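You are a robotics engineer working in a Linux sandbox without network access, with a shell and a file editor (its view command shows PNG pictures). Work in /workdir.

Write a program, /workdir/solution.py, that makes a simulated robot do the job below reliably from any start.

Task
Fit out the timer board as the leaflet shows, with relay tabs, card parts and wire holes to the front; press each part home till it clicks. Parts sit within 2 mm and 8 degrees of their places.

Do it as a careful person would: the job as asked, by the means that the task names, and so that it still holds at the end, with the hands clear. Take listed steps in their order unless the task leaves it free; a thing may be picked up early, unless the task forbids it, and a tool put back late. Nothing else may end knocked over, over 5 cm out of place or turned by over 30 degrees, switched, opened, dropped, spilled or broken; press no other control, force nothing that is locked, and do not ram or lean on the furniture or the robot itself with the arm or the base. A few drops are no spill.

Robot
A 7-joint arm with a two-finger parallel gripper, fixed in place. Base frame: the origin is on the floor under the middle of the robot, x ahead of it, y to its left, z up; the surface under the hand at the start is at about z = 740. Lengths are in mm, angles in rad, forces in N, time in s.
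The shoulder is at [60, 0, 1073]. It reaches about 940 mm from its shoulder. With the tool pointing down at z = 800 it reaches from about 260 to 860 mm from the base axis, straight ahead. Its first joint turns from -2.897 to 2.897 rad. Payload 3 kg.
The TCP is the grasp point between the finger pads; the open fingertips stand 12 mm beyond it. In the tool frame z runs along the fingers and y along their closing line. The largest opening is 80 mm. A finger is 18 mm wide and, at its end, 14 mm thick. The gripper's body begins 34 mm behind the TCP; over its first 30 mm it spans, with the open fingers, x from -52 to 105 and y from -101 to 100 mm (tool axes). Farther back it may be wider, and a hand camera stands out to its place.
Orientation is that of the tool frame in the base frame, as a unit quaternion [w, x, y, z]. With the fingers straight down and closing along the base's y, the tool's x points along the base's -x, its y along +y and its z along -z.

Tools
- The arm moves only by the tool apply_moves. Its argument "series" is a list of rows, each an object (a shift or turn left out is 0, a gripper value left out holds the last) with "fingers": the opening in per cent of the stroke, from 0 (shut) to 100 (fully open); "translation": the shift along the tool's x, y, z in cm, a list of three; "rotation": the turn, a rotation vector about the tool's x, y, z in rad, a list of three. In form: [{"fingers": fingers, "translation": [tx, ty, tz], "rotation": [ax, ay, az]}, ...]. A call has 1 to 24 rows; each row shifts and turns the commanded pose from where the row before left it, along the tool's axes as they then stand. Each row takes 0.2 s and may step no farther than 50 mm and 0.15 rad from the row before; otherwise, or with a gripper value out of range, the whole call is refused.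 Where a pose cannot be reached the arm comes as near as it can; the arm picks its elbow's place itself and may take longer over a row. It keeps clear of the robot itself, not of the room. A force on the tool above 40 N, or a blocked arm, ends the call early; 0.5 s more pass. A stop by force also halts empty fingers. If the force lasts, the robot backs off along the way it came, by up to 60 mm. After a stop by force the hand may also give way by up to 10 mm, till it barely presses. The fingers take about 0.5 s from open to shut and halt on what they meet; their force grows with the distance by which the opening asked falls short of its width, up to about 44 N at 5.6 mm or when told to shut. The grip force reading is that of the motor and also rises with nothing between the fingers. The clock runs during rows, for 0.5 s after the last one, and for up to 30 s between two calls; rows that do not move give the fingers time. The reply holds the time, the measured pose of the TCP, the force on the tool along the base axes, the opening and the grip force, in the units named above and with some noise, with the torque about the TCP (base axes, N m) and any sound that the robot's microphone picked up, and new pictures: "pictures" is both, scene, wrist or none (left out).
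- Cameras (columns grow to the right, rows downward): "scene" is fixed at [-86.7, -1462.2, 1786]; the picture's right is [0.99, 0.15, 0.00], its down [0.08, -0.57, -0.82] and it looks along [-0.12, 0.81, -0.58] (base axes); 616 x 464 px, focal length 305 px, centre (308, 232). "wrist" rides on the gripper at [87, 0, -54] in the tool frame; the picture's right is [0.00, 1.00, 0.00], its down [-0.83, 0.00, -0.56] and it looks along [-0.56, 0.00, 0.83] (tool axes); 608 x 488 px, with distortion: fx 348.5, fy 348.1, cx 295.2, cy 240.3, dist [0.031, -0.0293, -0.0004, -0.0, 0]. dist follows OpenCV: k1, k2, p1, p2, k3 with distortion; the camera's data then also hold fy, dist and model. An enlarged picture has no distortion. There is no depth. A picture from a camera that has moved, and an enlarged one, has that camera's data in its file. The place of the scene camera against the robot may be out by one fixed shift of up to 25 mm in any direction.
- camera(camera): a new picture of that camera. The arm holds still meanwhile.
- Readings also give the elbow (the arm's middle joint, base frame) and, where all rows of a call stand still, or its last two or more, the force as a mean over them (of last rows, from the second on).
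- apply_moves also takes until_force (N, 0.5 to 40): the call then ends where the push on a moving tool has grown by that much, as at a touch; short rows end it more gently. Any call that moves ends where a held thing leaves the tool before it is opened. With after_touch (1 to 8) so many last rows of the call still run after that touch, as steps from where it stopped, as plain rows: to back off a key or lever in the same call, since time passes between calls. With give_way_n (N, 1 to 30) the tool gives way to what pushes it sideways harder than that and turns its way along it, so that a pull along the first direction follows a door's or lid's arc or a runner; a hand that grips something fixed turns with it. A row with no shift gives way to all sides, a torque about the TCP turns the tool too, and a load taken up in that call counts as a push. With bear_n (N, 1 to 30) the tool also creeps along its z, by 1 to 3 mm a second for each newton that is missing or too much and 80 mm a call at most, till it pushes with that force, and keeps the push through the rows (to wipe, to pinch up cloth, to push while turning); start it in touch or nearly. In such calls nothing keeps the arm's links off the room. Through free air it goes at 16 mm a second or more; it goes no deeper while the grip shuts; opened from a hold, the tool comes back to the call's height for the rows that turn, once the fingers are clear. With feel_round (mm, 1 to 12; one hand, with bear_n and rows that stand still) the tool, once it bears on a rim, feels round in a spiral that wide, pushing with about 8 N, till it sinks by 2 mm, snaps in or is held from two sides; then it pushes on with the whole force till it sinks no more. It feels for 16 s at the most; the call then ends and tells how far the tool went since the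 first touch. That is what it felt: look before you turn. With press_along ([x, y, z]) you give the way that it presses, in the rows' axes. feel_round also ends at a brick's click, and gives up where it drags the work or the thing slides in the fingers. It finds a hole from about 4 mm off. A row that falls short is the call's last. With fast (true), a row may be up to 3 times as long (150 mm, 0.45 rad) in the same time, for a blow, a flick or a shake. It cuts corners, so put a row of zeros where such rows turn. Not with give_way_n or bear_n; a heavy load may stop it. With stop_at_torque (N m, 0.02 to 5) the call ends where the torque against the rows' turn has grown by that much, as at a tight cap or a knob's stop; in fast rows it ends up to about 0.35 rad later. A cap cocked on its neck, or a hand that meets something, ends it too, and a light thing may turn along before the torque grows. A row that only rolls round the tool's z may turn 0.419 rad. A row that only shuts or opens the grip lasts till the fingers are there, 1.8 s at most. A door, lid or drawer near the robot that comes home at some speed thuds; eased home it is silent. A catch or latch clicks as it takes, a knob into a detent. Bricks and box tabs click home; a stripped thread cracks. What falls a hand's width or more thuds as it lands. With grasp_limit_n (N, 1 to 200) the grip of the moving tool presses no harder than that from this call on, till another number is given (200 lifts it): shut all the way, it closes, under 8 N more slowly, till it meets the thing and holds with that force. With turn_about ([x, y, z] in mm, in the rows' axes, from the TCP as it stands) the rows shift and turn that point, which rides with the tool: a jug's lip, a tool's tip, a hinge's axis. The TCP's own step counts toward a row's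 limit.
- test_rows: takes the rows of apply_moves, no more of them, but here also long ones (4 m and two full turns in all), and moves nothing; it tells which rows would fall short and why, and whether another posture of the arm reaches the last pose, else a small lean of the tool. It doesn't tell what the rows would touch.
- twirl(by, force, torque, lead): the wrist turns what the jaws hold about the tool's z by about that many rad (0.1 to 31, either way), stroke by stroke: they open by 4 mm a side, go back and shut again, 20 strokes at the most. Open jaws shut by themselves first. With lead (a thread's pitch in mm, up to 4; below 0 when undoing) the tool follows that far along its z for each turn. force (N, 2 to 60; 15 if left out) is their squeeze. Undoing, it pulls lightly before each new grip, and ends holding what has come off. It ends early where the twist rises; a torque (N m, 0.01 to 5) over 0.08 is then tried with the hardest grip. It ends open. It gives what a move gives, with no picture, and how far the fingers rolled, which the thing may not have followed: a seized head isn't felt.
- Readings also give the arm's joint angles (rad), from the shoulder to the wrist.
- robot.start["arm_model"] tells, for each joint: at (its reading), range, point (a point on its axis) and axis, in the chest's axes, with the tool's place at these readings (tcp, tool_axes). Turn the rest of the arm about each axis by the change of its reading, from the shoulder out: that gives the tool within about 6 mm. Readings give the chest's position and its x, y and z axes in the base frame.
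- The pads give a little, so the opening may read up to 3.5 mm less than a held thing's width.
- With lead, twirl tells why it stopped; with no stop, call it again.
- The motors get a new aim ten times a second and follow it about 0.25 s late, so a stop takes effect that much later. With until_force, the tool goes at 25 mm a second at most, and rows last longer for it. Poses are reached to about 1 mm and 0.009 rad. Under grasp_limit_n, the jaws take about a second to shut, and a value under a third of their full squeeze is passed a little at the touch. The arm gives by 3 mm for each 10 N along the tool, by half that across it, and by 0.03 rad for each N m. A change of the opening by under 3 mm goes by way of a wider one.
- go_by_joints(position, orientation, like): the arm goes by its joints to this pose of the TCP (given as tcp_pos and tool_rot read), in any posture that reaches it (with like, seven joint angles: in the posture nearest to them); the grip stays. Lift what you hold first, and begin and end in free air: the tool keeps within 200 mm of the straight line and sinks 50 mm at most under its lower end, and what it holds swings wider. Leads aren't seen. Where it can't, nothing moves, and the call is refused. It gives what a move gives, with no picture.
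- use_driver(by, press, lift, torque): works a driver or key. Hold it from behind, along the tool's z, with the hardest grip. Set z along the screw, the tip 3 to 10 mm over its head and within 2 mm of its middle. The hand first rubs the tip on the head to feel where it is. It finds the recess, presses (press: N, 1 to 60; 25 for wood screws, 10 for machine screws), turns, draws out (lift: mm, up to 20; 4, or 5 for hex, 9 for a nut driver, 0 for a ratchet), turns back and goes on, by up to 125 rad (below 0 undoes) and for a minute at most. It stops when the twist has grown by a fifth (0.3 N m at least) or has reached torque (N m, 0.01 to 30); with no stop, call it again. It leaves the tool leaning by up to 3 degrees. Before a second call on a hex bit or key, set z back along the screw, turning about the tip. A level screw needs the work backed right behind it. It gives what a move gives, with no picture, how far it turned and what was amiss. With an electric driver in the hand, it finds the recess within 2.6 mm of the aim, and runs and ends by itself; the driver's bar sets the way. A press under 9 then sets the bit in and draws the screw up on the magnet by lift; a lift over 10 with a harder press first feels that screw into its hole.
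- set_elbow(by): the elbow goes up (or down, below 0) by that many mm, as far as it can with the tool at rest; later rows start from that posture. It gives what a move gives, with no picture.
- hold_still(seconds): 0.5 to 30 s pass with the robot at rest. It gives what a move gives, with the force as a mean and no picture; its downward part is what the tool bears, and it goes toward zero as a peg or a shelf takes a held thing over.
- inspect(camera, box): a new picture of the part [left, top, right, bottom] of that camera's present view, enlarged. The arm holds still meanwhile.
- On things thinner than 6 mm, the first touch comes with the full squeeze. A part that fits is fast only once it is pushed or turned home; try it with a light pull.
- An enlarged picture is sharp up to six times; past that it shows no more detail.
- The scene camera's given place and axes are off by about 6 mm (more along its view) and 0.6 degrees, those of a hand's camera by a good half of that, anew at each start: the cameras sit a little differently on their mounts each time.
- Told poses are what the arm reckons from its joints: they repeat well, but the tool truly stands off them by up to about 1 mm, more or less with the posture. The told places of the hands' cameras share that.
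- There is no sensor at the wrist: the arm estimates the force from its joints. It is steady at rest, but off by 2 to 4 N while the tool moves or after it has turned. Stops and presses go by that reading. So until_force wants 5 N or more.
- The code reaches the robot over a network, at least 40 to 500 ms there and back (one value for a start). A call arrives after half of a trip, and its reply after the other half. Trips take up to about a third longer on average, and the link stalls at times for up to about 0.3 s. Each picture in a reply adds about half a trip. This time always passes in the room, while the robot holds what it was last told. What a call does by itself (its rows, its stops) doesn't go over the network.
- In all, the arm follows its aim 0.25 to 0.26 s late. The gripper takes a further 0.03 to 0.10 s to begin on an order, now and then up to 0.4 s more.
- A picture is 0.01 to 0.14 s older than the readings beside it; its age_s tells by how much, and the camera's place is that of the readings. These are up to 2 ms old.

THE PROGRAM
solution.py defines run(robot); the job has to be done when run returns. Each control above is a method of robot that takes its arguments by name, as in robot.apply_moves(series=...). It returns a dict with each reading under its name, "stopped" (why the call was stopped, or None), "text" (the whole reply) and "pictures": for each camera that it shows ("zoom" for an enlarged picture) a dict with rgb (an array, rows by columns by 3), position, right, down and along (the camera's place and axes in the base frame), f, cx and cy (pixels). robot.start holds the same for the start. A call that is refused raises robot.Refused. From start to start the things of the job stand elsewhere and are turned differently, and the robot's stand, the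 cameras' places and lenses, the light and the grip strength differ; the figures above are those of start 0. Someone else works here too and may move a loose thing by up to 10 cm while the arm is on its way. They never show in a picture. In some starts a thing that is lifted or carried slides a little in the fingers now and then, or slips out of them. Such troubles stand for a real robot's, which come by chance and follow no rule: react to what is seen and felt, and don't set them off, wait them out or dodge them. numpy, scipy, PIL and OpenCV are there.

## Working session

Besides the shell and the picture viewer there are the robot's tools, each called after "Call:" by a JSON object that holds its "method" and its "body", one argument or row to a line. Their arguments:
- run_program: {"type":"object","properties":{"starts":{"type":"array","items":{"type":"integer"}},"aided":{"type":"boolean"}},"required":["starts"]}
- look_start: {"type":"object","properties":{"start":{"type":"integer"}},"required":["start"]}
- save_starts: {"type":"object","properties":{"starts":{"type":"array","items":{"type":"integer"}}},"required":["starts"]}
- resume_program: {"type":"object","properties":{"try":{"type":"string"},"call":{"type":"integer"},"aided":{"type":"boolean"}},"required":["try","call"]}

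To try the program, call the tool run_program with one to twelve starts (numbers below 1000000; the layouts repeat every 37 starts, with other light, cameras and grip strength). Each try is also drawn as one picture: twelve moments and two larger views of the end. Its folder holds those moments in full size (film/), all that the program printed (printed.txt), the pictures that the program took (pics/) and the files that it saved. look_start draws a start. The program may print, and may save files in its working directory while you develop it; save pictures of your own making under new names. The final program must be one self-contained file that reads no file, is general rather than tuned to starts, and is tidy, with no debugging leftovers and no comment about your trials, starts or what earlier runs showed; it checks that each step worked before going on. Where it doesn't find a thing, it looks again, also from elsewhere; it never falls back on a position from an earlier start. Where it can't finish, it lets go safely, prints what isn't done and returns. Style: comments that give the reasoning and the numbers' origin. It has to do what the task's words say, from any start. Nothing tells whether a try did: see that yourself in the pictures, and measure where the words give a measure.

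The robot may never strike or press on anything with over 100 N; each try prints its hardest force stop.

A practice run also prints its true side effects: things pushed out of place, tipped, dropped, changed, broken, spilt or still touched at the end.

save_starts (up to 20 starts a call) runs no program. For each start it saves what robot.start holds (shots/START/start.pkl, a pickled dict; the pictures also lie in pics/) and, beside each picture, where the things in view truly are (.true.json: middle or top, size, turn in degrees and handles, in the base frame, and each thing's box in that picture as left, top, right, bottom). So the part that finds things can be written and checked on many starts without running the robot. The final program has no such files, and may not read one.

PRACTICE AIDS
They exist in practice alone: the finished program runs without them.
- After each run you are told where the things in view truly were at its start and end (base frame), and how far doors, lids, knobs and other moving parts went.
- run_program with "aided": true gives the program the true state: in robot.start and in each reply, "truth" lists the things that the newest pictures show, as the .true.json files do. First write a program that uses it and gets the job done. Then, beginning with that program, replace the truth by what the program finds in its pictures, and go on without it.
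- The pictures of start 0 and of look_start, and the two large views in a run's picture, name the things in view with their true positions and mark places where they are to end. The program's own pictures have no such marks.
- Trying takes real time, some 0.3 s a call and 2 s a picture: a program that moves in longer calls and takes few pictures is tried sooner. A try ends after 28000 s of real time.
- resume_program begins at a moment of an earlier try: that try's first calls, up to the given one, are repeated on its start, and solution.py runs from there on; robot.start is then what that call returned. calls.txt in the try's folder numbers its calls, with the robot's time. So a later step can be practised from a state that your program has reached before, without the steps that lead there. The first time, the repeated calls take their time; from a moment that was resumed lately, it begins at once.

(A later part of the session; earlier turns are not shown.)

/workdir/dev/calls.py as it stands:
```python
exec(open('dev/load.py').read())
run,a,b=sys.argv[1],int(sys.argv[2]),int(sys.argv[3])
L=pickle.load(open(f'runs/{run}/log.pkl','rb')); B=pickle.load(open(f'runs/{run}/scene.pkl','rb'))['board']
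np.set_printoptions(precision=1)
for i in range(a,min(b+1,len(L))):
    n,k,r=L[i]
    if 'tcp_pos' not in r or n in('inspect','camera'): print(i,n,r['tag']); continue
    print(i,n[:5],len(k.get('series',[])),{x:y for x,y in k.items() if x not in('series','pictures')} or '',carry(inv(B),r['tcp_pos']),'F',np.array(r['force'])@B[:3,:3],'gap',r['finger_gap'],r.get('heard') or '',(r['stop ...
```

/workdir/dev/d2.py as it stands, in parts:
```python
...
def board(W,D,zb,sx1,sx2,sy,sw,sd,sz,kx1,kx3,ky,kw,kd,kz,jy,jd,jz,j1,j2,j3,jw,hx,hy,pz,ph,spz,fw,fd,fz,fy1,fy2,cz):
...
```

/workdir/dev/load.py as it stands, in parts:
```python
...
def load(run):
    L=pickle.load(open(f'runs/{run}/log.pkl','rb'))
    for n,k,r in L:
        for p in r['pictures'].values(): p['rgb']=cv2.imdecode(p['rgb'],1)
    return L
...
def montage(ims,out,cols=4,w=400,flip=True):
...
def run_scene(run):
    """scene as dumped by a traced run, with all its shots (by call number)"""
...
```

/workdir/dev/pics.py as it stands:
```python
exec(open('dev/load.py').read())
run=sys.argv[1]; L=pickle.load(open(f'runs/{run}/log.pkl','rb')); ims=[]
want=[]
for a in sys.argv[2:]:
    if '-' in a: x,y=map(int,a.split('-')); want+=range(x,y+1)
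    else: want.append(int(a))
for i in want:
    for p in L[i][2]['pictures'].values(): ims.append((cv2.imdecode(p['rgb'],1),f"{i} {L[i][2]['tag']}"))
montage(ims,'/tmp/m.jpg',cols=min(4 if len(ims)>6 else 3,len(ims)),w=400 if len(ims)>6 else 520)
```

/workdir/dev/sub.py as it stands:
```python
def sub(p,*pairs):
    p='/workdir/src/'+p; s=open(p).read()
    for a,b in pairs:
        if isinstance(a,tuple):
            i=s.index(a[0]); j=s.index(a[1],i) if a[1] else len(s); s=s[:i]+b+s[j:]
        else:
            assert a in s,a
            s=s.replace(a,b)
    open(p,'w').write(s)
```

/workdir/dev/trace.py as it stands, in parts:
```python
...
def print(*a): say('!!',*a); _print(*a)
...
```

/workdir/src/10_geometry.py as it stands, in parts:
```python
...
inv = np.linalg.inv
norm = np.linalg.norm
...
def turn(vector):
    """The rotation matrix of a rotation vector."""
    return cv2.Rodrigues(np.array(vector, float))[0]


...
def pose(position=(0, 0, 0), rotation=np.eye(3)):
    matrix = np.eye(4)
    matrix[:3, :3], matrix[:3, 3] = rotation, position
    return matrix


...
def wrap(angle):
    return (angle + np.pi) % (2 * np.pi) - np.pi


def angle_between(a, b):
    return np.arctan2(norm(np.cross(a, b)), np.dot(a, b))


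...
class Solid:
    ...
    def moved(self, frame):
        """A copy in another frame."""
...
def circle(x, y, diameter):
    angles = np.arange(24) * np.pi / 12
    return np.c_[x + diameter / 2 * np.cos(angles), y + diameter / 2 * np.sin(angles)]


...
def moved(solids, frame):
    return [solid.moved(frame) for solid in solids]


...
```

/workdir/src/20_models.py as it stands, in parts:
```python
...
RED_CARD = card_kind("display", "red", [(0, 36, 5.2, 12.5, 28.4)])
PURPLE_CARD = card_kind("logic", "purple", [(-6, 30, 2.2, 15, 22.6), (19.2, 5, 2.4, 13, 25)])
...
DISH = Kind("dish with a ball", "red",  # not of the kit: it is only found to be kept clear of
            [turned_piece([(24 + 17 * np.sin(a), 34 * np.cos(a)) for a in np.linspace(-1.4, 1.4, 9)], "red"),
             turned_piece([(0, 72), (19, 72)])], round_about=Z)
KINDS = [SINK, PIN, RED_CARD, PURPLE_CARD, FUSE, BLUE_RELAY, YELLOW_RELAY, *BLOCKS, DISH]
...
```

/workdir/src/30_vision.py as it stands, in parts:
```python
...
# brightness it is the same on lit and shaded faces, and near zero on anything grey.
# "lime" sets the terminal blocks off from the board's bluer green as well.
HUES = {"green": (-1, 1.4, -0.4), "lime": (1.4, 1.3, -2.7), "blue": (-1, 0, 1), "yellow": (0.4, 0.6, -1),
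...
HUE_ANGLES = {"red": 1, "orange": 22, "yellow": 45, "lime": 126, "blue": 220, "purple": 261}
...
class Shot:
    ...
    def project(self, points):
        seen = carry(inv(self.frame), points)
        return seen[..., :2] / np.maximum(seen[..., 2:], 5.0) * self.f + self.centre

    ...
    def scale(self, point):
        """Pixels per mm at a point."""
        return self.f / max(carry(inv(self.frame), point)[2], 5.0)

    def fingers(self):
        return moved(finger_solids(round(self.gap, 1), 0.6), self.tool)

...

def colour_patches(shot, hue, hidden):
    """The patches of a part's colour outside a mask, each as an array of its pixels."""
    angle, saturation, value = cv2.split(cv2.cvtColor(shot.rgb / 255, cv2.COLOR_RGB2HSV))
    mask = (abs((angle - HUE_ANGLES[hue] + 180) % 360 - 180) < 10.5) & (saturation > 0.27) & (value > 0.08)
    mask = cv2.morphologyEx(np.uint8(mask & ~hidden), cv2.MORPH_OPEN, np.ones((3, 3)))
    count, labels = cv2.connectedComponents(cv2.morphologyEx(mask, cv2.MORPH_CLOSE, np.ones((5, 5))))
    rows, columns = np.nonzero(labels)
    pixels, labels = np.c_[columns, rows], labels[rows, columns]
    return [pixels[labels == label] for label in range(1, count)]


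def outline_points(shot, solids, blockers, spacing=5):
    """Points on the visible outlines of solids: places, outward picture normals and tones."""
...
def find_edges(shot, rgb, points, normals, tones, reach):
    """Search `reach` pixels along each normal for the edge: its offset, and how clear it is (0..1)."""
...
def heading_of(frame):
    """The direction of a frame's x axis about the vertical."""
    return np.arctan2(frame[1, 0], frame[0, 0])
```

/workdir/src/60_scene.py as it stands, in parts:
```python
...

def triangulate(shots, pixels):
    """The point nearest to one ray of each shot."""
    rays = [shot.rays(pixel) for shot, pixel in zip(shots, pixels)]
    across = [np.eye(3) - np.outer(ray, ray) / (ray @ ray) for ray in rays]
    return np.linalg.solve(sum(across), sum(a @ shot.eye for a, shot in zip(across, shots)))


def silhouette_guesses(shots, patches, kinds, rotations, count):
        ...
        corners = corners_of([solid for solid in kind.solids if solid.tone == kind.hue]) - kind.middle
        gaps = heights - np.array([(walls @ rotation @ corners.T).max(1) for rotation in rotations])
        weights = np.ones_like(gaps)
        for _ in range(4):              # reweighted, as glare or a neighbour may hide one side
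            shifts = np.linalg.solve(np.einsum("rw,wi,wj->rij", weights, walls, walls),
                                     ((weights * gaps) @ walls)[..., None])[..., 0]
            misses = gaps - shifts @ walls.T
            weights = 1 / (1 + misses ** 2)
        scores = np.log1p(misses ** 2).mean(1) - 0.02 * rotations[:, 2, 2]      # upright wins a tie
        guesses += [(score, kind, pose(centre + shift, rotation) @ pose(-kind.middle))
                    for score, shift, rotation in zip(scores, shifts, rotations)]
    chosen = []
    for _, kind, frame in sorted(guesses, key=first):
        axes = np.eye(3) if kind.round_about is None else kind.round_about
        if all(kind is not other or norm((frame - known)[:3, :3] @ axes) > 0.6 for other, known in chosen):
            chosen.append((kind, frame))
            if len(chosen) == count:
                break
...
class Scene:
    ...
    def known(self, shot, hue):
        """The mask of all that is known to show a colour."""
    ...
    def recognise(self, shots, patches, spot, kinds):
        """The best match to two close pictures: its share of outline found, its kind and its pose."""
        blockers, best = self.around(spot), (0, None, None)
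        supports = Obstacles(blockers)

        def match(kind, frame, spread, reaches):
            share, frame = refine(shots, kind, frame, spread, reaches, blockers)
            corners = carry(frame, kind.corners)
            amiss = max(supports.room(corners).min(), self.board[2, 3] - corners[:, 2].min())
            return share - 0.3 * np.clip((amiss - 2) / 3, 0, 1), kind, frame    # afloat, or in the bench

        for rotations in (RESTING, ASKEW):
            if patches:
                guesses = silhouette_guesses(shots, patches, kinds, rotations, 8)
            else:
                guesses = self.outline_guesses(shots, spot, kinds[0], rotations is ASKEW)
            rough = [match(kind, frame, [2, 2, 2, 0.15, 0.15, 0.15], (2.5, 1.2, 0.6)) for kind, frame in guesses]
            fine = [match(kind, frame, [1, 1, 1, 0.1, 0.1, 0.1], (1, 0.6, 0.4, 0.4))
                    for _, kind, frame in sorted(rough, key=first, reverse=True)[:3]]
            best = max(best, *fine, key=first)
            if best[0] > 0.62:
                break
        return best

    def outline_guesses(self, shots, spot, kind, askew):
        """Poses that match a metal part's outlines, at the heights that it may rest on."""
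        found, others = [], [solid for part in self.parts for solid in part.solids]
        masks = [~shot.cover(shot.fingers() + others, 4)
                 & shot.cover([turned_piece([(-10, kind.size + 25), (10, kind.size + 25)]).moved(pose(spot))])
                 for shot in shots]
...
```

View /tmp/m.jpg

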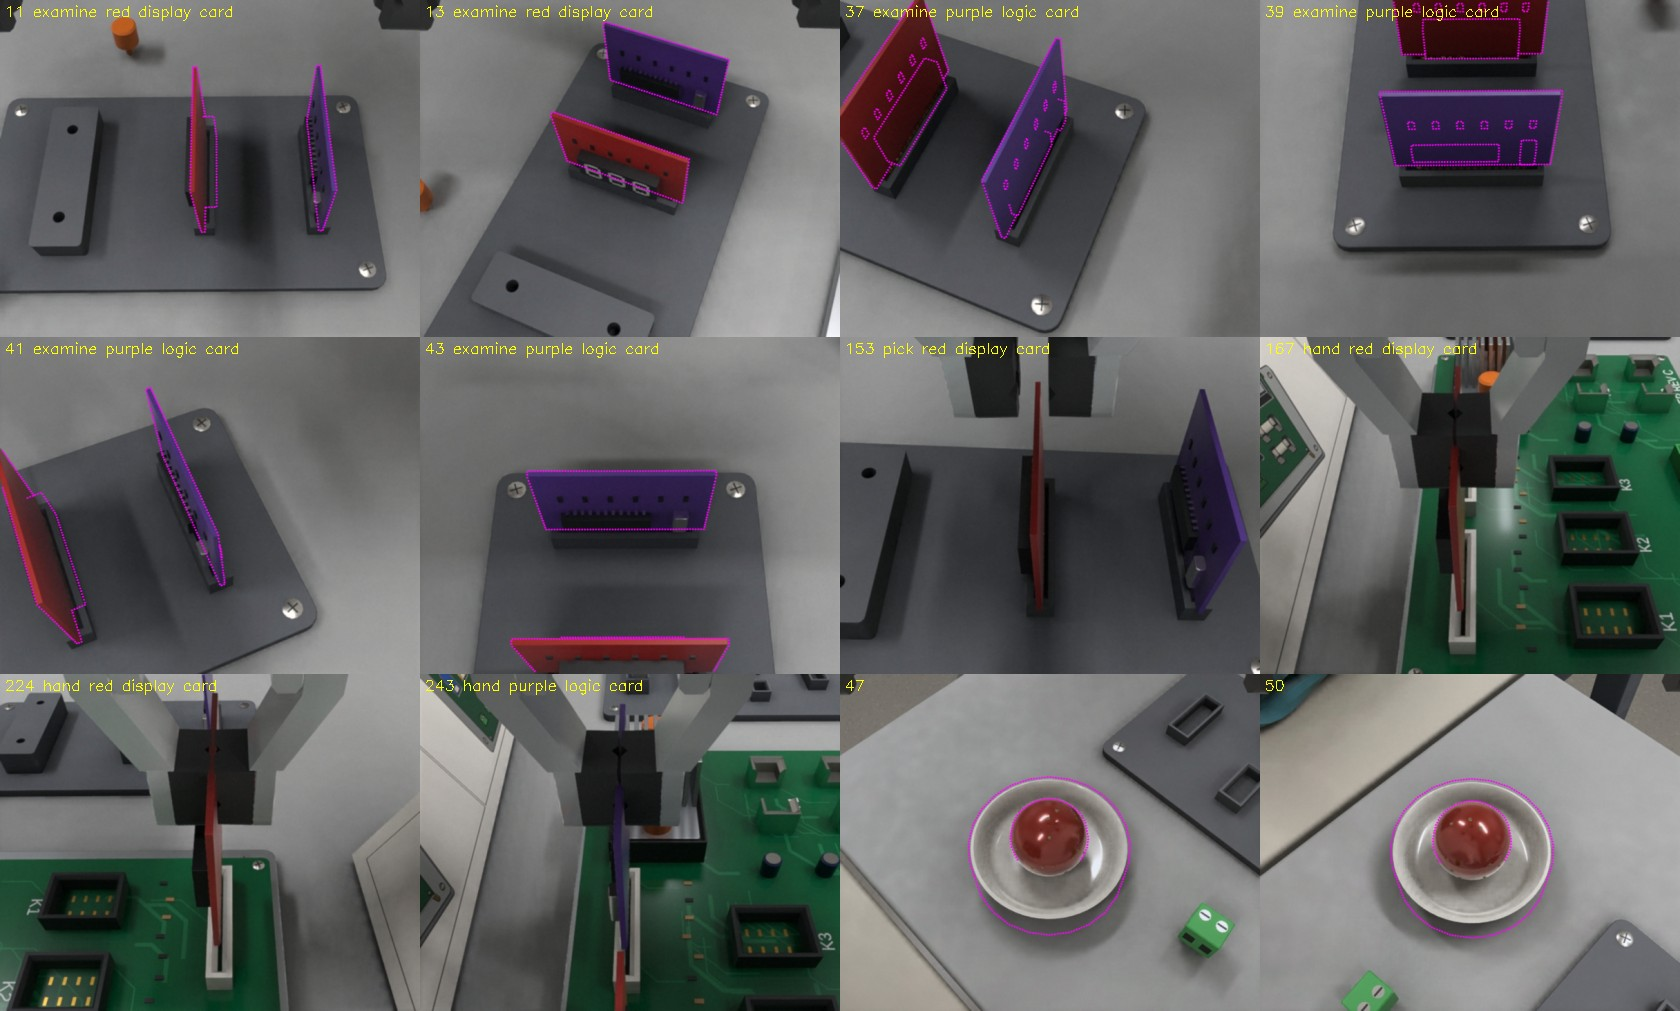

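```bash
cd /workdir && cat > /tmp/e.py <<'EOF'
exec(open('/workdir/dev/sub.py').read())
sub('30_vision.py',
 (('def colour_patches','    count, labels'),'''def colour_mask(shot, hue):
    angle, saturation, value = cv2.split(cv2.cvtColor(shot.rgb / 255, cv2.COLOR_RGB2HSV))
    return (abs((angle - HUE_ANGLES[hue] + 180) % 360 - 180) < 10.5) & (saturation > 0.27) & (value > 0.08)


def colour_patches(shot, hue, hidden):
    """The patches of a part's colour outside a mask, each as an array of its pixels."""
    mask = cv2.morphologyEx(np.uint8(colour_mask(shot, hue) & ~hidden), cv2.MORPH_OPEN, np.ones((3, 3)))
'''))
sub('60_scene.py',
 ('''def triangulate(''','''def markings_seen(shots, kind, frame, blockers):
    """Votes for a pose by the markings on a part's front: +1 where one shows, -1 where it is plain."""
    votes = 0
    for shot in shots:
        points, normals, tones = outline_points(shot, moved(kind.solids, frame), shot.fingers() + blockers)
        marked, plain = np.char.startswith(tones, "not"), colour_mask(shot, kind.hue)
        pixels, step = shot.project(points[marked]), 0.7 * shot.scale(frame[:3, 3]) * normals[marked]
        inner, outer = (plain[tuple(np.int32((pixels + side * step).clip(0, shot.size - 1)).T[::-1])]
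                        for side in (-1, 1))
        votes += np.sum(outer & ~inner) - np.sum(inner)
    return votes


def triangulate('''),
 ('''        scores = np.log1p(misses ** 2).mean(1) - 0.02 * rotations[:, 2, 2]      # upright wins a tie
''','''        # Upright wins a tie; the ball in the dish can't show which way up the dish is.
        scores = np.log1p(misses ** 2).mean(1) + (10 if kind is DISH else 0.02) * (1 - rotations[:, 2, 2])
'''),
 ('''            if best[0] > 0.62:
                break
        return best
''','''            if best[0] > 0.62:
                break
        share, kind, frame = best
        if kind is None or len(kind.twins) > 1:
            return best
        # The outline is the same from behind: the markings tell which way the part faces.
        _, _, turned = match(kind, frame @ pose(rotation=turn(np.pi * Z)), [1, 1, 1, 0.1, 0.1, 0.1], (0.6, 0.4, 0.4))
        return share, kind, max(frame, turned, key=lambda way: markings_seen(shots, kind, way, blockers))
'''))
EOF
./py /tmp/e.py; cat > dev/rectest.py <<'EOF'
exec(open('dev/load.py').read())
_ms=markings_seen; V=[]
def markings_seen(*a): v=_ms(*a); V.append(int(v)); return v
def desc(sc,F): G=inv(sc.board)@F; return f"{G[:3,3].round(1)} yaw {np.degrees(heading_of(G)):.0f} tilt {np.degrees(angle_between(G[:3,2],Z)):.0f}"
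only=sys.argv[1].split(',')
for run in sys.argv[2:]:
    sc,S,L=run_scene(run); allp=sc.parts; last=int([l for l in open(f'runs/{run}/trace.txt') if 'bearings' in l][0].split(']')[0][1:])
    ids=[i for i in S if i<=last and (S[i].tag or '').startswith('examine')]
    for i,j in zip(ids,ids[1:]):
        if S[i].tag!=S[j].tag: continue
        k0=[k for k in KINDS if k.name==S[i].tag[8:]][0]; hue=k0.hue
        if hue not in only: continue
        spot=triangulate([S[i],S[j]],[S[n].size/2 for n in (i,j)])
        if max(norm(S[n].project(spot)-S[n].size/2) for n in (i,j))>8 or abs(spot[2]-sc.board[2,3]-22)>6: continue
        sc.parts=[p for p in allp if norm(p.middle-spot)>25]
        P=[]
        for n in (i,j):
            near=[p for p in colour_patches(S[n],hue,sc.known(S[n],hue)) if len(p)/S[n].scale(spot)**2>35]
            if near: P.append(min(near,key=lambda p:norm(p.mean(0)-S[n].project(spot))))
        if len(P)<2: continue
        V.clear(); sh,k,F=sc.recognise([S[i],S[j]],P,spot,[k for k in KINDS if k.hue==hue])
        print(run,i,j,f'{sh:.2f}',k and k.name,k and desc(sc,F),V,flush=True)
EOF
(./py dev/rectest.py red,purple,blue,yellow,lime 011_start0 011_start12 011_start31 >/tmp/a.txt 2>&1 & ./py dev/rectest.py red,purple,blue,yellow,lime 011_start14 011_start15 011_start18 > /tmp/b.txt 2>&1; wait); cat /tmp/a.txt /tmp/b.txt | sed 's/011_start//; s/ terminal block//' | tr -s ' '
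```

```text
0 11 13 0.67 red display card [-235. -3. 5.7] yaw 180 tilt 4 [-1, -11]
0 23 25 0.83 yellow relay [ 3.8 -167.5 -0.3] yaw 72 tilt 0 [69, -68]
0 27 29 0.57 blue relay [ -99.6 -120.7 -0.1] yaw -34 tilt 0 [21, -32]
0 29 31 0.64 blue relay [ -99.4 -120. 0.9] yaw -35 tilt 1 [34, -28]
0 33 35 0.71 blue relay [-191.6 -122.2 0.9] yaw -34 tilt 1 [52, -69]
0 37 39 0.61 purple logic card [-234.9 43.3 63.9] yaw -180 tilt 176 [-1, -268]
0 39 41 0.60 purple logic card [-234.9 46.7 3.3] yaw 0 tilt 2 [-2, -130]
0 41 43 0.66 purple logic card [-235.5 46.9 5.4] yaw 0 tilt 3 [-3, 59]
0 45 47 0.74 long [333.4 51.6 0.3] yaw 145 tilt 1 [121, -224]
0 49 52 0.70 medium [ 216.4 -155.8 0.3] yaw -23 tilt 1 [134, -84]
0 55 57 0.73 short [ 169. -164.1 0.2] yaw -175 tilt 2 [63, -80]
0 57 59 0.63 short [ 169.2 -164.2 0.4] yaw -175 tilt 2 [59, -78]
0 61 63 0.15 dish with a ball [356.1 -79.3 -0.5] yaw 34 tilt 5 []
0 63 66 0.22 dish with a ball [357.1 -77.2 -1.5] yaw -24 tilt 2 []
0 66 68 0.32 dish with a ball [356. -79. 0.2] yaw 76 tilt 3 []
12 11 13 0.68 red display card [-235.1 -3.3 5.8] yaw 180 tilt 4 [-9, -1]
12 23 25 0.81 yellow relay [-32.9 -94.4 -0.2] yaw 76 tilt 0 [71, -68]
12 27 29 0.74 medium [ -0.4 116.4 0.7] yaw 159 tilt 1 [136, -92]
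12 31 33 0.69 blue relay [-141. -124.1 0.8] yaw -96 tilt 1 [46, -61]
12 35 37 0.65 purple logic card [-235.2 46.9 5.4] yaw -0 tilt 3 [-2, 9]
12 39 41 0.72 long [ 80.6 110.9 0.1] yaw -50 tilt 0 [123, -169]
12 43 45 0.75 short [ 166.6 -121.5 0.9] yaw 157 tilt 1 [87, -54]
12 47 49 0.64 blue relay [ 4. -141.4 -0.1] yaw -52 tilt 0 [38, -71]
12 51 53 0.45 dish with a ball [351.2 -31.7 0. ] yaw -147 tilt 2 []
12 53 55 0.39 dish with a ball [349.4 -31.1 0. ] yaw 167 tilt 2 []
12 55 58 0.34 dish with a ball [349.2 -31.4 -0.2] yaw -10 tilt 3 []
31 11 13 0.72 red display card [-235.1 -2.7 5. ] yaw -0 tilt 4 [0, -1]
31 23 25 0.89 yellow relay [-126.4 -90.6 -0.2] yaw 90 tilt 0 [70, -68]
31 27 29 0.68 blue relay [ -25. -142.3 1.1] yaw 9 tilt 1 [34, -35]
31 31 33 0.62 blue relay [-210.1 -155.5 0.2] yaw 56 tilt 1 [4, -49]
31 35 38 0.57 purple logic card [-234.8 47.4 5.3] yaw -0 tilt 3 [-5, -131]
31 38 42 0.58 purple logic card [-235.3 47.6 5.3] yaw 0 tilt 3 [-5, -130]
31 42 45 0.55 purple logic card [-235.3 46.9 4. ] yaw 0 tilt 2 [-24, -126]
31 47 49 0.77 long [ 161.2 -169. -0.1] yaw -10 tilt 0 [185, -118]
31 51 53 0.76 medium [148.3 3.8 0.4] yaw -58 tilt 0 [92, -127]
31 55 57 0.28 dish with a ball [349.7 -82.4 -0.4] yaw 162 tilt 4 []
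31 57 59 0.33 dish with a ball [347. -81.4 -0.3] yaw 163 tilt 4 []
31 59 61 0.29 dish with a ball [347.5 -82.7 -1. ] yaw 33 tilt 3 []
31 63 65 0.76 short [202.6 175.3 0.4] yaw 127 tilt 0 [53, -89]
14 11 13 0.72 red display card [-234.8 -2.8 5.2] yaw 180 tilt 4 [-4, -1]
14 23 25 0.82 yellow relay [ -14.2 -159.8 -0.3] yaw 140 tilt 0 [52, -68]
14 27 29 0.69 short [-104.1 -157.3 0.4] yaw 19 tilt 1 [62, -84]
14 31 33 0.61 blue relay [-54.5 -95. 0.4] yaw -10 tilt 0 [46, -70]
14 35 37 0.79 blue relay [-171.1 -140.7 0.7] yaw -5 tilt 1 [47, -70]
14 39 41 0.73 purple logic card [-234.8 47.3 2.7] yaw 0 tilt 3 [-2, -123]
14 43 45 0.68 medium [146. 40.7 6.5] yaw 73 tilt 90 [33, -166]
14 47 49 0.69 long [106.3 108.5 0.7] yaw 59 tilt 0 [159, -116]
14 51 53 0.30 dish with a ball [354. -88.7 0.7] yaw 17 tilt 6 []
14 53 56 0.32 dish with a ball [350.3 -86.6 -0.3] yaw 171 tilt 4 []
14 56 59 0.17 dish with a ball [350.1 -85.6 -0.5] yaw -143 tilt 5 []
15 11 13 0.67 red display card [-235.3 -2.8 5.2] yaw -180 tilt 4 [-22, -1]
15 23 25 0.65 yellow relay [ -43.3 -152.7 0.4] yaw -5 tilt 0 [15, -61]
15 27 29 0.68 blue relay [-125.8 -131.7 0.7] yaw 92 tilt 0 [36, -35]
15 32 35 0.66 blue relay [-220.2 -155.4 0.3] yaw -86 tilt 0 [29, -55]
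15 37 39 0.74 purple logic card [-234.8 47.4 2.3] yaw 0 tilt 4 [-2, -125]
15 42 44 0.74 long [ 23.7 -161.9 0.4] yaw 43 tilt 0 [151, -114]
15 46 48 0.80 medium [184.9 4.7 5.7] yaw 129 tilt 0 [148, -87]
15 50 52 0.77 short [279.2 59.1 5.2] yaw -173 tilt 1 [65, -62]
15 54 56 0.33 dish with a ball [358.4 -40.5 0.1] yaw -13 tilt 4 []
15 56 58 0.25 dish with a ball [354.8 -39.8 0.2] yaw -6 tilt 6 []
15 58 60 0.22 dish with a ball [354.7 -39.5 -1. ] yaw -8 tilt 4 []
18 11 13 0.69 red display card [-235.1 -3.1 5.4] yaw -0 tilt 4 [0, -1]
18 23 25 0.87 blue relay [ -37.9 -137.8 -0.2] yaw -30 tilt 0 [66, -68]
18 27 29 0.72 blue relay [-115.3 -163.9 0. ] yaw -22 tilt 0 [32, -70]
18 31 33 0.63 purple logic card [-235.1 46.8 4.9] yaw 0 tilt 3 [-3, -132]
18 35 37 0.86 yellow relay [ 31.5 -164.8 0.3] yaw -154 tilt 0 [57, -68]
18 39 41 0.76 long [166.9 -59.1 0.6] yaw -44 tilt 1 [124, -229]
18 43 45 0.75 medium [ 208.1 -150.7 0.6] yaw -129 tilt 1 [93, -131]
18 47 50 0.12 dish with a ball [346.7 -76.1 -2.1] yaw -7 tilt 4 []
18 50 54 0.11 dish with a ball [348.7 -78. -2. ] yaw 89 tilt 6 []
18 54 57 0.25 dish with a ball [348.6 -78.2 -0.9] yaw -6 tilt 4 []
18 59 61 0.84 short [329.3 -3.6 -0. ] yaw 96 tilt 1 [60, -85]
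```

```bash
cd /workdir && cat > /tmp/v.py <<'EOF'
exec(open('dev/load.py').read())
ims=[]
def crop(im,sh,p,mm):
    c=sh.project(p); r=mm*sh.scale(p); M=np.array([[304/r,0,304-c[0]*304/r],[0,304/r,244-c[1]*304/r]]); return M
def show(sh,solids,p,mm):
    M=crop(None,sh,p,mm); im=cv2.warpAffine(np.uint8(np.clip(sh.rgb*1.4,0,255)),M,(608,488),flags=cv2.INTER_CUBIC)
    pts,n,t=outline_points(sh,solids,sh.fingers(),4)
    for u in sh.project(pts)@M[:,:2].T+M[:,2]: cv2.circle(im,tuple(np.int32(u*8)),8,(0,255,255),-1,cv2.LINE_AA,3)
    return im
if __name__=='__main__':
  for run,i,k in (('011_start18',13,RED_CARD),('011_start18',15,RED_CARD),('011_start12',13,RED_CARD),('011_start0',43,PURPLE_CARD)):
    sc,S,L=run_scene(run); p=[p for p in sc.parts if p.kind is k][0]
    if abs(wrap(heading_of(inv(sc.board)@p.frame)))>1: p.frame=p.frame@pose(rotation=turn(np.pi*Z))
    ims.append(show(S[i],p.solids,p.middle,40))
  sc,S,L=run_scene('011_start18')
  for i in (47,50): ims.append(show(S[i],moved(DISH.solids,pose((797,23,740.4))),np.array((797,23,764.)),40))
  montage(ims,'/tmp/m.jpg',3,560)
EOF
cp /tmp/v.py dev/show.py; ./py /tmp/v.py
```

```text
(no output)
```

View /tmp/m.jpg

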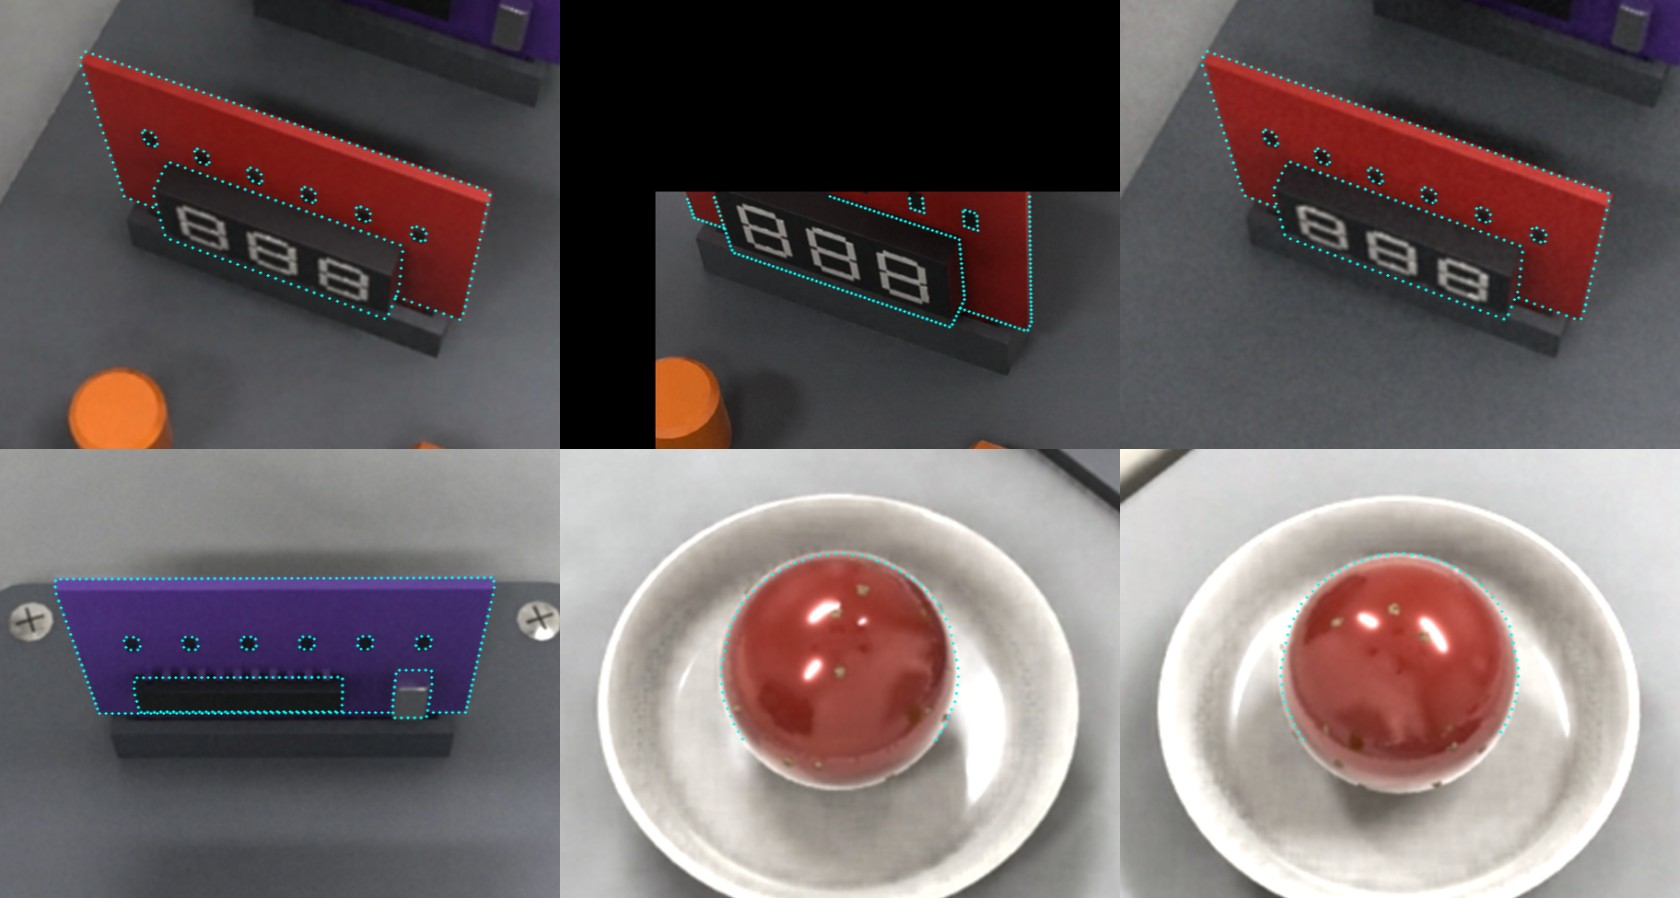

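```bash
cd /workdir && cat > /tmp/e.py <<'EOF'
exec(open('/workdir/dev/sub.py').read())
sub('60_scene.py',
 (('def markings_seen','def triangulate'),'''def markings_seen(shots, kind, frame, blockers):
    """Votes for a pose by the markings on a part's front: for where one shows, against where not."""
    votes = 0
    for shot in shots:
        points, normals, tones = outline_points(shot, moved(kind.solids, frame), shot.fingers() + blockers)
        step = 0.8 * shot.scale(frame[:3, 3])
        columns, rows = np.int32((shot.project(points) + step * normals).clip(0, shot.size - 1)).T
        marked = np.char.startswith(tones, "not") & colour_mask(shot, kind.hue)[rows, columns]
        if marked.any():
            votes += np.sum(find_edges(shot, shot.rgb, points[marked], normals[marked], tones[marked], step)[1] - 0.3)
    return votes


'''))
sub('20_models.py',('(24 + 17 * np.sin(a), 34 * np.cos(a)) for a in np.linspace(-1.4, 1.4, 9)','(24 + 16.3 * np.sin(a), 32.6 * np.cos(a)) for a in np.linspace(-1.4, 1.4, 15)'))
EOF
./py /tmp/e.py; (./py dev/rectest.py red,purple,blue 011_start0 011_start12 011_start31 >/tmp/a.txt 2>&1 & ./py dev/rectest.py red,purple,lime,yellow 011_start14 011_start15 011_start18 > /tmp/b.txt 2>&1; wait); cat /tmp/a.txt /tmp/b.txt | sed 's/011_start//; s/ terminal block//; s/\[[^]]*\] yaw/yaw/' | tr -s ' ' | sort -k5,5 | paste - - 
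```

```text
0 27 29 0.57 blue relay yaw -34 tilt 0 [16, -12]	0 29 31 0.64 blue relay yaw -35 tilt 1 [23, -12]
0 33 35 0.71 blue relay yaw -34 tilt 1 [38, -20]	12 31 33 0.69 blue relay yaw -96 tilt 1 [21, -17]
12 47 49 0.64 blue relay yaw -52 tilt 0 [17, -21]	31 27 29 0.68 blue relay yaw 9 tilt 1 [23, -13]
31 31 33 0.62 blue relay yaw 56 tilt 1 [14, -15]	0 61 63 0.37 dish with a ball yaw 37 tilt 1 []
0 63 66 0.28 dish with a ball yaw 39 tilt 2 []	0 66 68 0.33 dish with a ball yaw 77 tilt 3 []
12 51 53 0.49 dish with a ball yaw 6 tilt 4 []	12 53 55 0.41 dish with a ball yaw 166 tilt 0 []
12 55 58 0.38 dish with a ball yaw 167 tilt 2 []	14 51 53 0.48 dish with a ball yaw 166 tilt 2 []
14 53 56 0.47 dish with a ball yaw 166 tilt 3 []	14 56 59 0.38 dish with a ball yaw 32 tilt 4 []
15 54 56 0.40 dish with a ball yaw -7 tilt 2 []	15 56 58 0.38 dish with a ball yaw -149 tilt 1 []
15 58 60 0.41 dish with a ball yaw -147 tilt 1 []	18 47 50 0.16 dish with a ball yaw 82 tilt 6 []
18 50 54 0.20 dish with a ball yaw -8 tilt 5 []	18 54 57 0.42 dish with a ball yaw 85 tilt 2 []
31 55 57 0.40 dish with a ball yaw -5 tilt 4 []	31 57 59 0.42 dish with a ball yaw -7 tilt 1 []
31 59 61 0.40 dish with a ball yaw 89 tilt 2 []	14 47 49 0.69 long yaw 59 tilt 0 [107, -28]
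15 42 44 0.74 long yaw 43 tilt 0 [101, -29]	18 39 41 0.76 long yaw -44 tilt 1 [83, -62]
14 43 45 0.68 medium yaw 73 tilt 90 [18, -42]	15 46 48 0.80 medium yaw 129 tilt 0 [110, -22]
18 43 45 0.75 medium yaw -129 tilt 1 [57, -34]	0 37 39 0.61 purple logic card yaw -180 tilt 176 [0, -80]
0 39 41 0.60 purple logic card yaw 0 tilt 2 [0, -31]	0 41 43 0.66 purple logic card yaw 0 tilt 3 [0, 35]
12 35 37 0.65 purple logic card yaw -0 tilt 3 [0, 28]	14 39 41 0.73 purple logic card yaw 0 tilt 3 [0, -29]
15 37 39 0.74 purple logic card yaw 0 tilt 4 [0, -29]	18 31 33 0.63 purple logic card yaw 0 tilt 3 [0, -38]
31 35 38 0.57 purple logic card yaw -0 tilt 3 [0, -36]	31 38 42 0.58 purple logic card yaw 0 tilt 3 [0, -32]
31 42 45 0.55 purple logic card yaw 0 tilt 2 [11, -30]	0 11 13 0.67 red display card yaw -0 tilt 4 [0, 42]
12 11 13 0.68 red display card yaw -0 tilt 4 [46, 0]	14 11 13 0.72 red display card yaw -0 tilt 4 [50, 0]
15 11 13 0.67 red display card yaw -0 tilt 4 [46, 0]	18 11 13 0.69 red display card yaw -0 tilt 4 [48, 0]
31 11 13 0.72 red display card yaw -0 tilt 4 [49, 0]	14 27 29 0.69 short yaw 19 tilt 1 [42, -22]
15 50 52 0.77 short yaw -173 tilt 1 [45, -15]	18 59 61 0.84 short yaw 96 tilt 1 [41, -23]
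14 23 25 0.82 yellow relay yaw 140 tilt 0 [38, -20]	15 23 25 0.65 yellow relay yaw -5 tilt 0 [23, -17]
18 35 37 0.86 yellow relay yaw -154 tilt 0 [46, -20]	
```

```bash
cd /workdir && grep -h -B2 "in hand \[0.[0-5]" runs/011_*/trace.txt | grep -v "^--" | grep "MOVE\|in hand" | cut -c1-120 | paste - - | awk '{$1="";print}' | cut -c1-200 | head -30; grep -B4 -A3 "2.5 mm short" runs/011_start18/trace.txt | cut -c1-150; ./py dev/pics.py 011_start0 359 383 431 455 478 325 120 99 ; grep -h "picked" runs/011_*/trace.txt | awk '{print $4}' | sort -n | head -12 | xargs
```

```text
 MOVE red display card own 0.0 final w 1.6 [ 0. 0. 48.] pick h -180 lean 1 put h -180 lean 0 cpu 0 [224] in hand [0.58, 0.59, 0.58, 0.55] [-0.4 0.4 -0.6] [0.5 1.2 0. ]
 in hand [0.59, 0.59, 0.52, 0.56] [ 0. -0.1 0. ] [ 0.1 -0.2 0. ] [287] MOVE purple logic card own 0.0 final w 1.6 [ 0. 0. 48.] pick h -180 lean 1 put h -180 lean 0 cpu 0
 in hand [0.57, 0.56, 0.52, 0.5] [-0.2 0.4 -0.6] [0.4 0.8 0.1] [416] MOVE short terminal block own 0.1 final w 13 [ 0. 0. 23.5] pick h -175 lean 2 put h 0 lean 0 cpu 0
 in hand [0.38, 0.38, 0.34, 0.28] [-0.2 0.3 -0.4] [-0.4 -0.2 0.2] [440] MOVE medium terminal block own 0.1 final w 13 [ 0. 0. 23.5] pick h -23 lean 0 put h 0 lean 0 cpu 0
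 in hand [0.53, 0.53, 0.43, 0.45] [0.1 0.3 1.3] [-0.1 -0.1 0. ] [70] MOVE medium terminal block own 0.1 to [-350. -120. -0.4] yaw 0 tilt 0 w 22.86 [ 0. 2.1 23.2] pick h 69 lean 1
 in hand [0.44, 0.43, 0.44, 0.38] [0. 0.2 0.1] [-0. -1. 0.1] [205] MOVE purple logic card own 0.0 final w 1.6 [ 0. 0. 48.] pick h 180 lean 3 put h 0 lean 0 cpu 0
 in hand [0.54, 0.54, 0.55, 0.57] [-0. 0.1 -0.4] [-0. -0.2 0.1] [233] in hand [0.55, 0.55, 0.53, 0.44] [0.1 0. 0.1] [-0. 0.2 -0. ]
 in hand [0.54, 0.54, 0.58, 0.53] [-0.2 -0. 0. ] [ 0. -0. -0.] [256] in hand [0.5, 0.45, 0.5, 0.49] [ 0.2 -0. -0. ] [ 0.1 0.2 -0. ]
 MOVE short terminal block own 0.1 final w 13 [ 0. 0. 23.5] pick h 157 lean 1 put h 0 lean 0 cpu 0 [408] in hand [0.44, 0.44, 0.39, 0.31] [-0.3 0.2 0.1] [ 0. -0. 0.]
 MOVE medium terminal block own 0.1 final w 13 [ 0. 0. 23.5] pick h 180 lean 1 put h -180 lean 0 cpu 0 [433] in hand [0.54, 0.54, 0.54, 0.29] [ 0.3 0.1 -0.5] [ 0.4 0. -0. ]
 MOVE long terminal block own 0.1 final w 13 [ 0. 0. 23.5] pick h -180 lean 0 put h -180 lean 0 cpu 0 [453] in hand [0.25, 0.57, 0.59, 0.6] [-0. 0.2 2.6] [-0. -0.9 0. ]
 MOVE short terminal block own 0.1 final w 13 [ 0. 0. 23.5] pick h 19 lean 1 put h 0 lean 0 cpu 0 [319] in hand [0.43, 0.43, 0.43, 0.34] [-0.3 0. -0.1] [-0. -1.1 0. ]
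 MOVE medium terminal block own 0.1 final w 13 [ 0. 0. 23.5] pick h 90 lean 1 put h 0 lean 0 cpu 0 [392] in hand [0.33, 0.57, 0.48, 0.36] [-0.3 0.1 3.6] [-0.1 -0.3 0. ]
 MOVE medium terminal block own 0.4 final w 13 [ 0. 0. 25.] pick h 129 lean 0 put h 0 lean 0 cpu 0 [1169] in hand [0.55, 0.55, 0.56, 0.55] [-0.1 0.1 -0.2] [ 0. -0.2 0.2]
 MOVE short terminal block own 0.1 final w 13 [ 0. 0. 23.5] pick h 96 lean 1 put h 0 lean 0 cpu 0 [803] in hand [0.37, 0.37, 0.3, 0.34] [ 0.2 0.2 -0.5] [-0.1 0.1 0.1]
 MOVE medium terminal block own 0.1 final w 13 [ 0. 0. 23.5] pick h -129 lean 1 put h 0 lean 0 cpu 0 [823] in hand [0.52, 0.52, 0.44, 0.51] [-0.1 0.2 -0. ] [ 0. -0.2 0.1]
 MOVE long terminal block own 0.1 final w 13 [ 0. 0. 23.5] pick h 136 lean 1 put h -180 lean 0 cpu 0 [843] in hand [0.52, 0.52, 0.3, 0.52] [-0.2 0.2 -0.1] [ 0.2 -0. -0.1]
 MOVE medium terminal block own 0.1 final w 13 [ 0. 0. 23.5] pick h 122 lean 0 put h -180 lean 0 cpu 0 [334] in hand [0.53, 0.53, 0.53, 0.53] [-0.2 0.1 0.1] [ 0. -0. 0.]
 MOVE long terminal block own 0.1 final w 13 [ 0. 0. 23.5] pick h -10 lean 0 put h 0 lean 0 cpu 0 [358] in hand [0.55, 0.55, 0.39, 0.33] [-0.3 0.1 0.1] [-0.1 0.1 0.1]
[759]   HOME board 0.65 [ 0.1 -0.1  0.3] F [-1.8, -0.6, 1.9] snap
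[759] MOVE blue relay own 0.0 final w 28 [ 0.  0. 35.] pick h 158 lean 0 put h -180 lean 0 cpu 0
[770]   picked share 0.95 [ 0.  -0.1  0.1] gap 27.5 q [ 0.7  0.3 -0.   2.5  0.   0.3 -1.3]
[772]   in hand [0.85, 0.85, 0.8, 0.68] [ 0.8  0.3 -0.2] [-0.4 -0.5  0.1]
[780] !! blue relay: no click, 2.5 mm short
[783]   in hand [0.84, 0.84, 0.8, 0.62] [ 0.2 -0.  -0. ] [ 0.1  0.1 -0.2]
[792]   HOME board 0.83 [ 0.  -0.1  0.1] F [0.6, -0.1, 3.3] snap
[792] MOVE short terminal block own 0.1 final w 13 [ 0.   0.  23.5] pick h 96 lean 1 put h 0 lean 0 cpu 0
0.51 0.55 0.57 0.58 0.58 0.61 0.61 0.61 0.64 0.64 0.65 0.66
```

View /tmp/m.jpg

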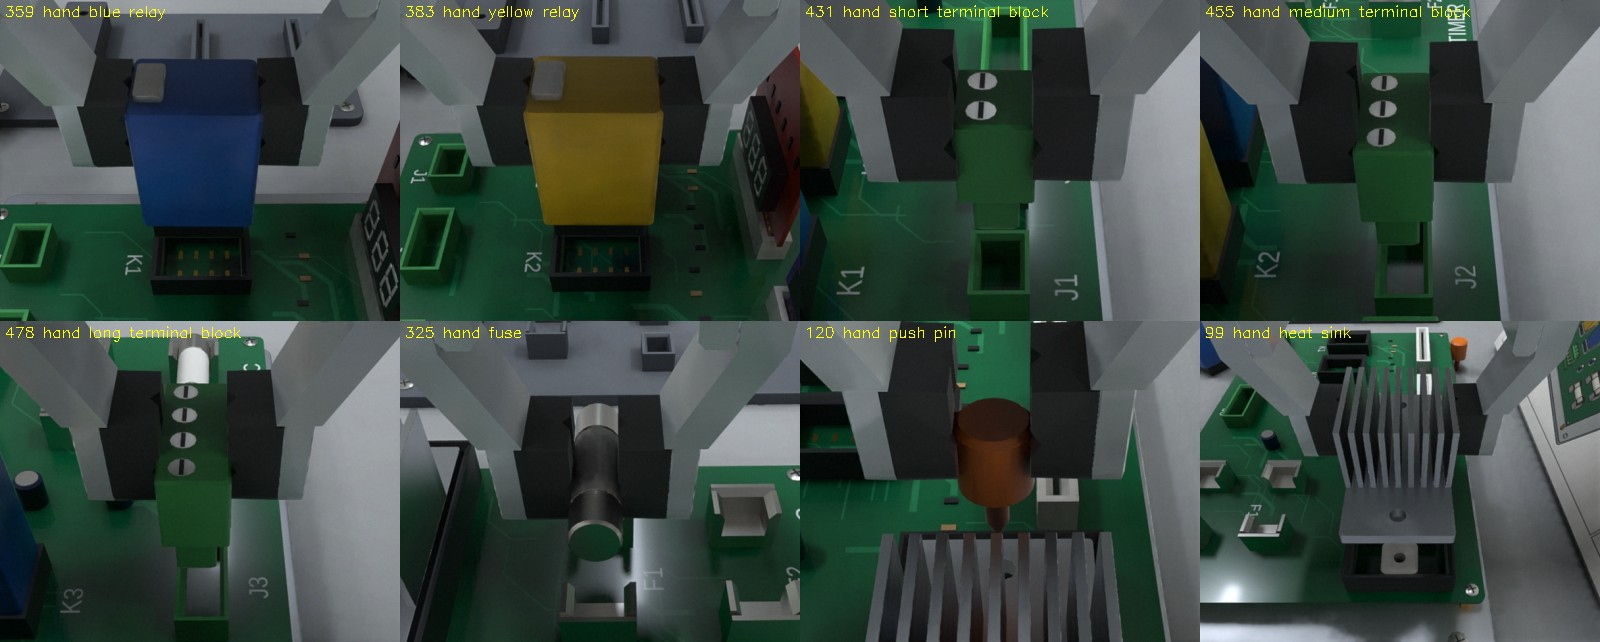

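```bash
cd /workdir && ./py dev/calls.py 011_start18 771 792 | cut -c1-170;  ./py dev/calls.py 011_start0 97 108 | cut -c1-170; cat > /tmp/s.py <<'EOF'
exec(open('dev/load.py').read())
import collections
for run in sys.argv[1:]:
    L=pickle.load(open(f'runs/{run}/log.pkl','rb')); T=collections.Counter(); t=0
    for n,k,r in L:
        c=r.get('clock',t); T[(r['tag'] or 'none').split()[0]]+=c-t; t=c
    print(run,{k:round(v) for k,v in T.items()})
EOF
./py /tmp/s.py 011_start31 011_start14
```

```text
771 apply 11  [-11.8  -0.5  76.2] F [ 0.3 -0.1  0.4] gap 27.5  
772 inspect hand blue relay
773 camera press
774 apply 1  [-11.7  -0.4  68. ] F [ 1.6 -1.1  0.7] gap 27.5  
775 apply 1  [-12.7  -0.2  67.8] F [ 1.3 -1.   0. ] gap 27.5  
776 apply 1  [-11.5  -0.8  68.9] F [-0.4 -1.1 -0.3] gap 27.5  
777 apply 1  [-12.9  -0.3  67.2] F [-0.7  0.1  0.7] gap 27.5  
778 apply 21 {'until_force': 20} [-11.7  -0.8  57.6] F [ 0.7 -1.3 -2.5] gap 27.5  stopped in row 15: the force on the tool changed by as much as was ask
779 apply 8 {'until_force': 10} [-11.7  -0.8  57.6] F [ 1.1 -1.  -0.2] gap 27.5  stopped in row 7: the force on the tool changed by as much as was aske
780 apply 2  [-11.7  -0.8  57.6] F [ 0.7 -0.3 -0.4] gap 27.5  
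781 apply 7  [-11.4  -0.3  77.2] F [ 1.3  0.5 -1.4] gap 27.5  
782 apply 6  [-12.5  -0.3  76.4] F [ 1.1 -0.1  0.2] gap 27.5  
783 inspect hand blue relay
784 camera press
785 apply 1  [-11.7  -0.8  68.2] F [0.5 0.5 0.9] gap 27.5  
786 apply 1  [-12.8  -0.3  68.1] F [0.1 0.5 0.5] gap 27.5  
787 apply 1  [-11.2  -0.3  67.8] F [ 1.  -0.1  0.2] gap 27.5  
788 apply 1  [-11.7  -0.9  68.6] F [ 1.1  1.4 -1.4] gap 27.5  
789 apply 21 {'until_force': 20} [-11.5  -0.5  55.4] F [0.5 0.4 3.3] gap 27.5 snap stopped in row 17: the force on the tool changed by as much as was ask
790 apply 2  [-11.5  -0.5  55.4] F [0.5 0.8 2.2] gap 27.5  
791 apply 1  [-12.4  -0.2  55.4] F [ 0.4 -0.3  2.4] gap 33.6  
792 apply 4  [-12.2   0.3  85. ] F [-1.1  0.6 -0.5] gap 33.6  
97 apply 6 {'until_force': 25} [  74.5 -145.7   40.1] F [-1.   0.2 -1.1] gap 35.6  
98 apply 14  [70.7 42.7 70.3] F [-2.7 -1.   0.3] gap 35.6  
99 inspect hand heat sink
100 camera press
101 apply 1  [70.2 42.4 61.3] F [-1.4 -1.7  1.7] gap 35.6  
102 apply 1  [71.3 42.8 61.1] F [-1.4 -1.6  1.2] gap 35.6  
103 apply 1  [70.1 42.4 62.3] F [-1.9 -1.7  0.8] gap 35.6  
104 apply 1  [71.1 42.6 62.1] F [-1.8 -1.7  0.7] gap 35.6  
105 apply 21 {'until_force': 9} [71.1 42.8 48.7] F [-0.1  0.4  0.4] gap 35.6  stopped in row 16: the force on the tool changed by as much as was ask
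106 apply 2  [71.1 42.9 48.7] F [-0.3  0.8 -0.5] gap 35.6  
107 apply 1  [71.2 42.9 48.7] F [-0.9  0.5 -0.9] gap 42.5  
108 apply 4  [71.2 43.  78.7] F [ 0.2  0.8 -1.1] gap 42.5  
011_start31 {'none': 4, 'survey': 10, 'cal': 18, 'examine': 134, 'pick': 209, 'press': 202, 'hand': 0}
011_start14 {'none': 34, 'survey': 11, 'cal': 20, 'examine': 167, 'pick': 301, 'press': 250, 'hand': 0}
```

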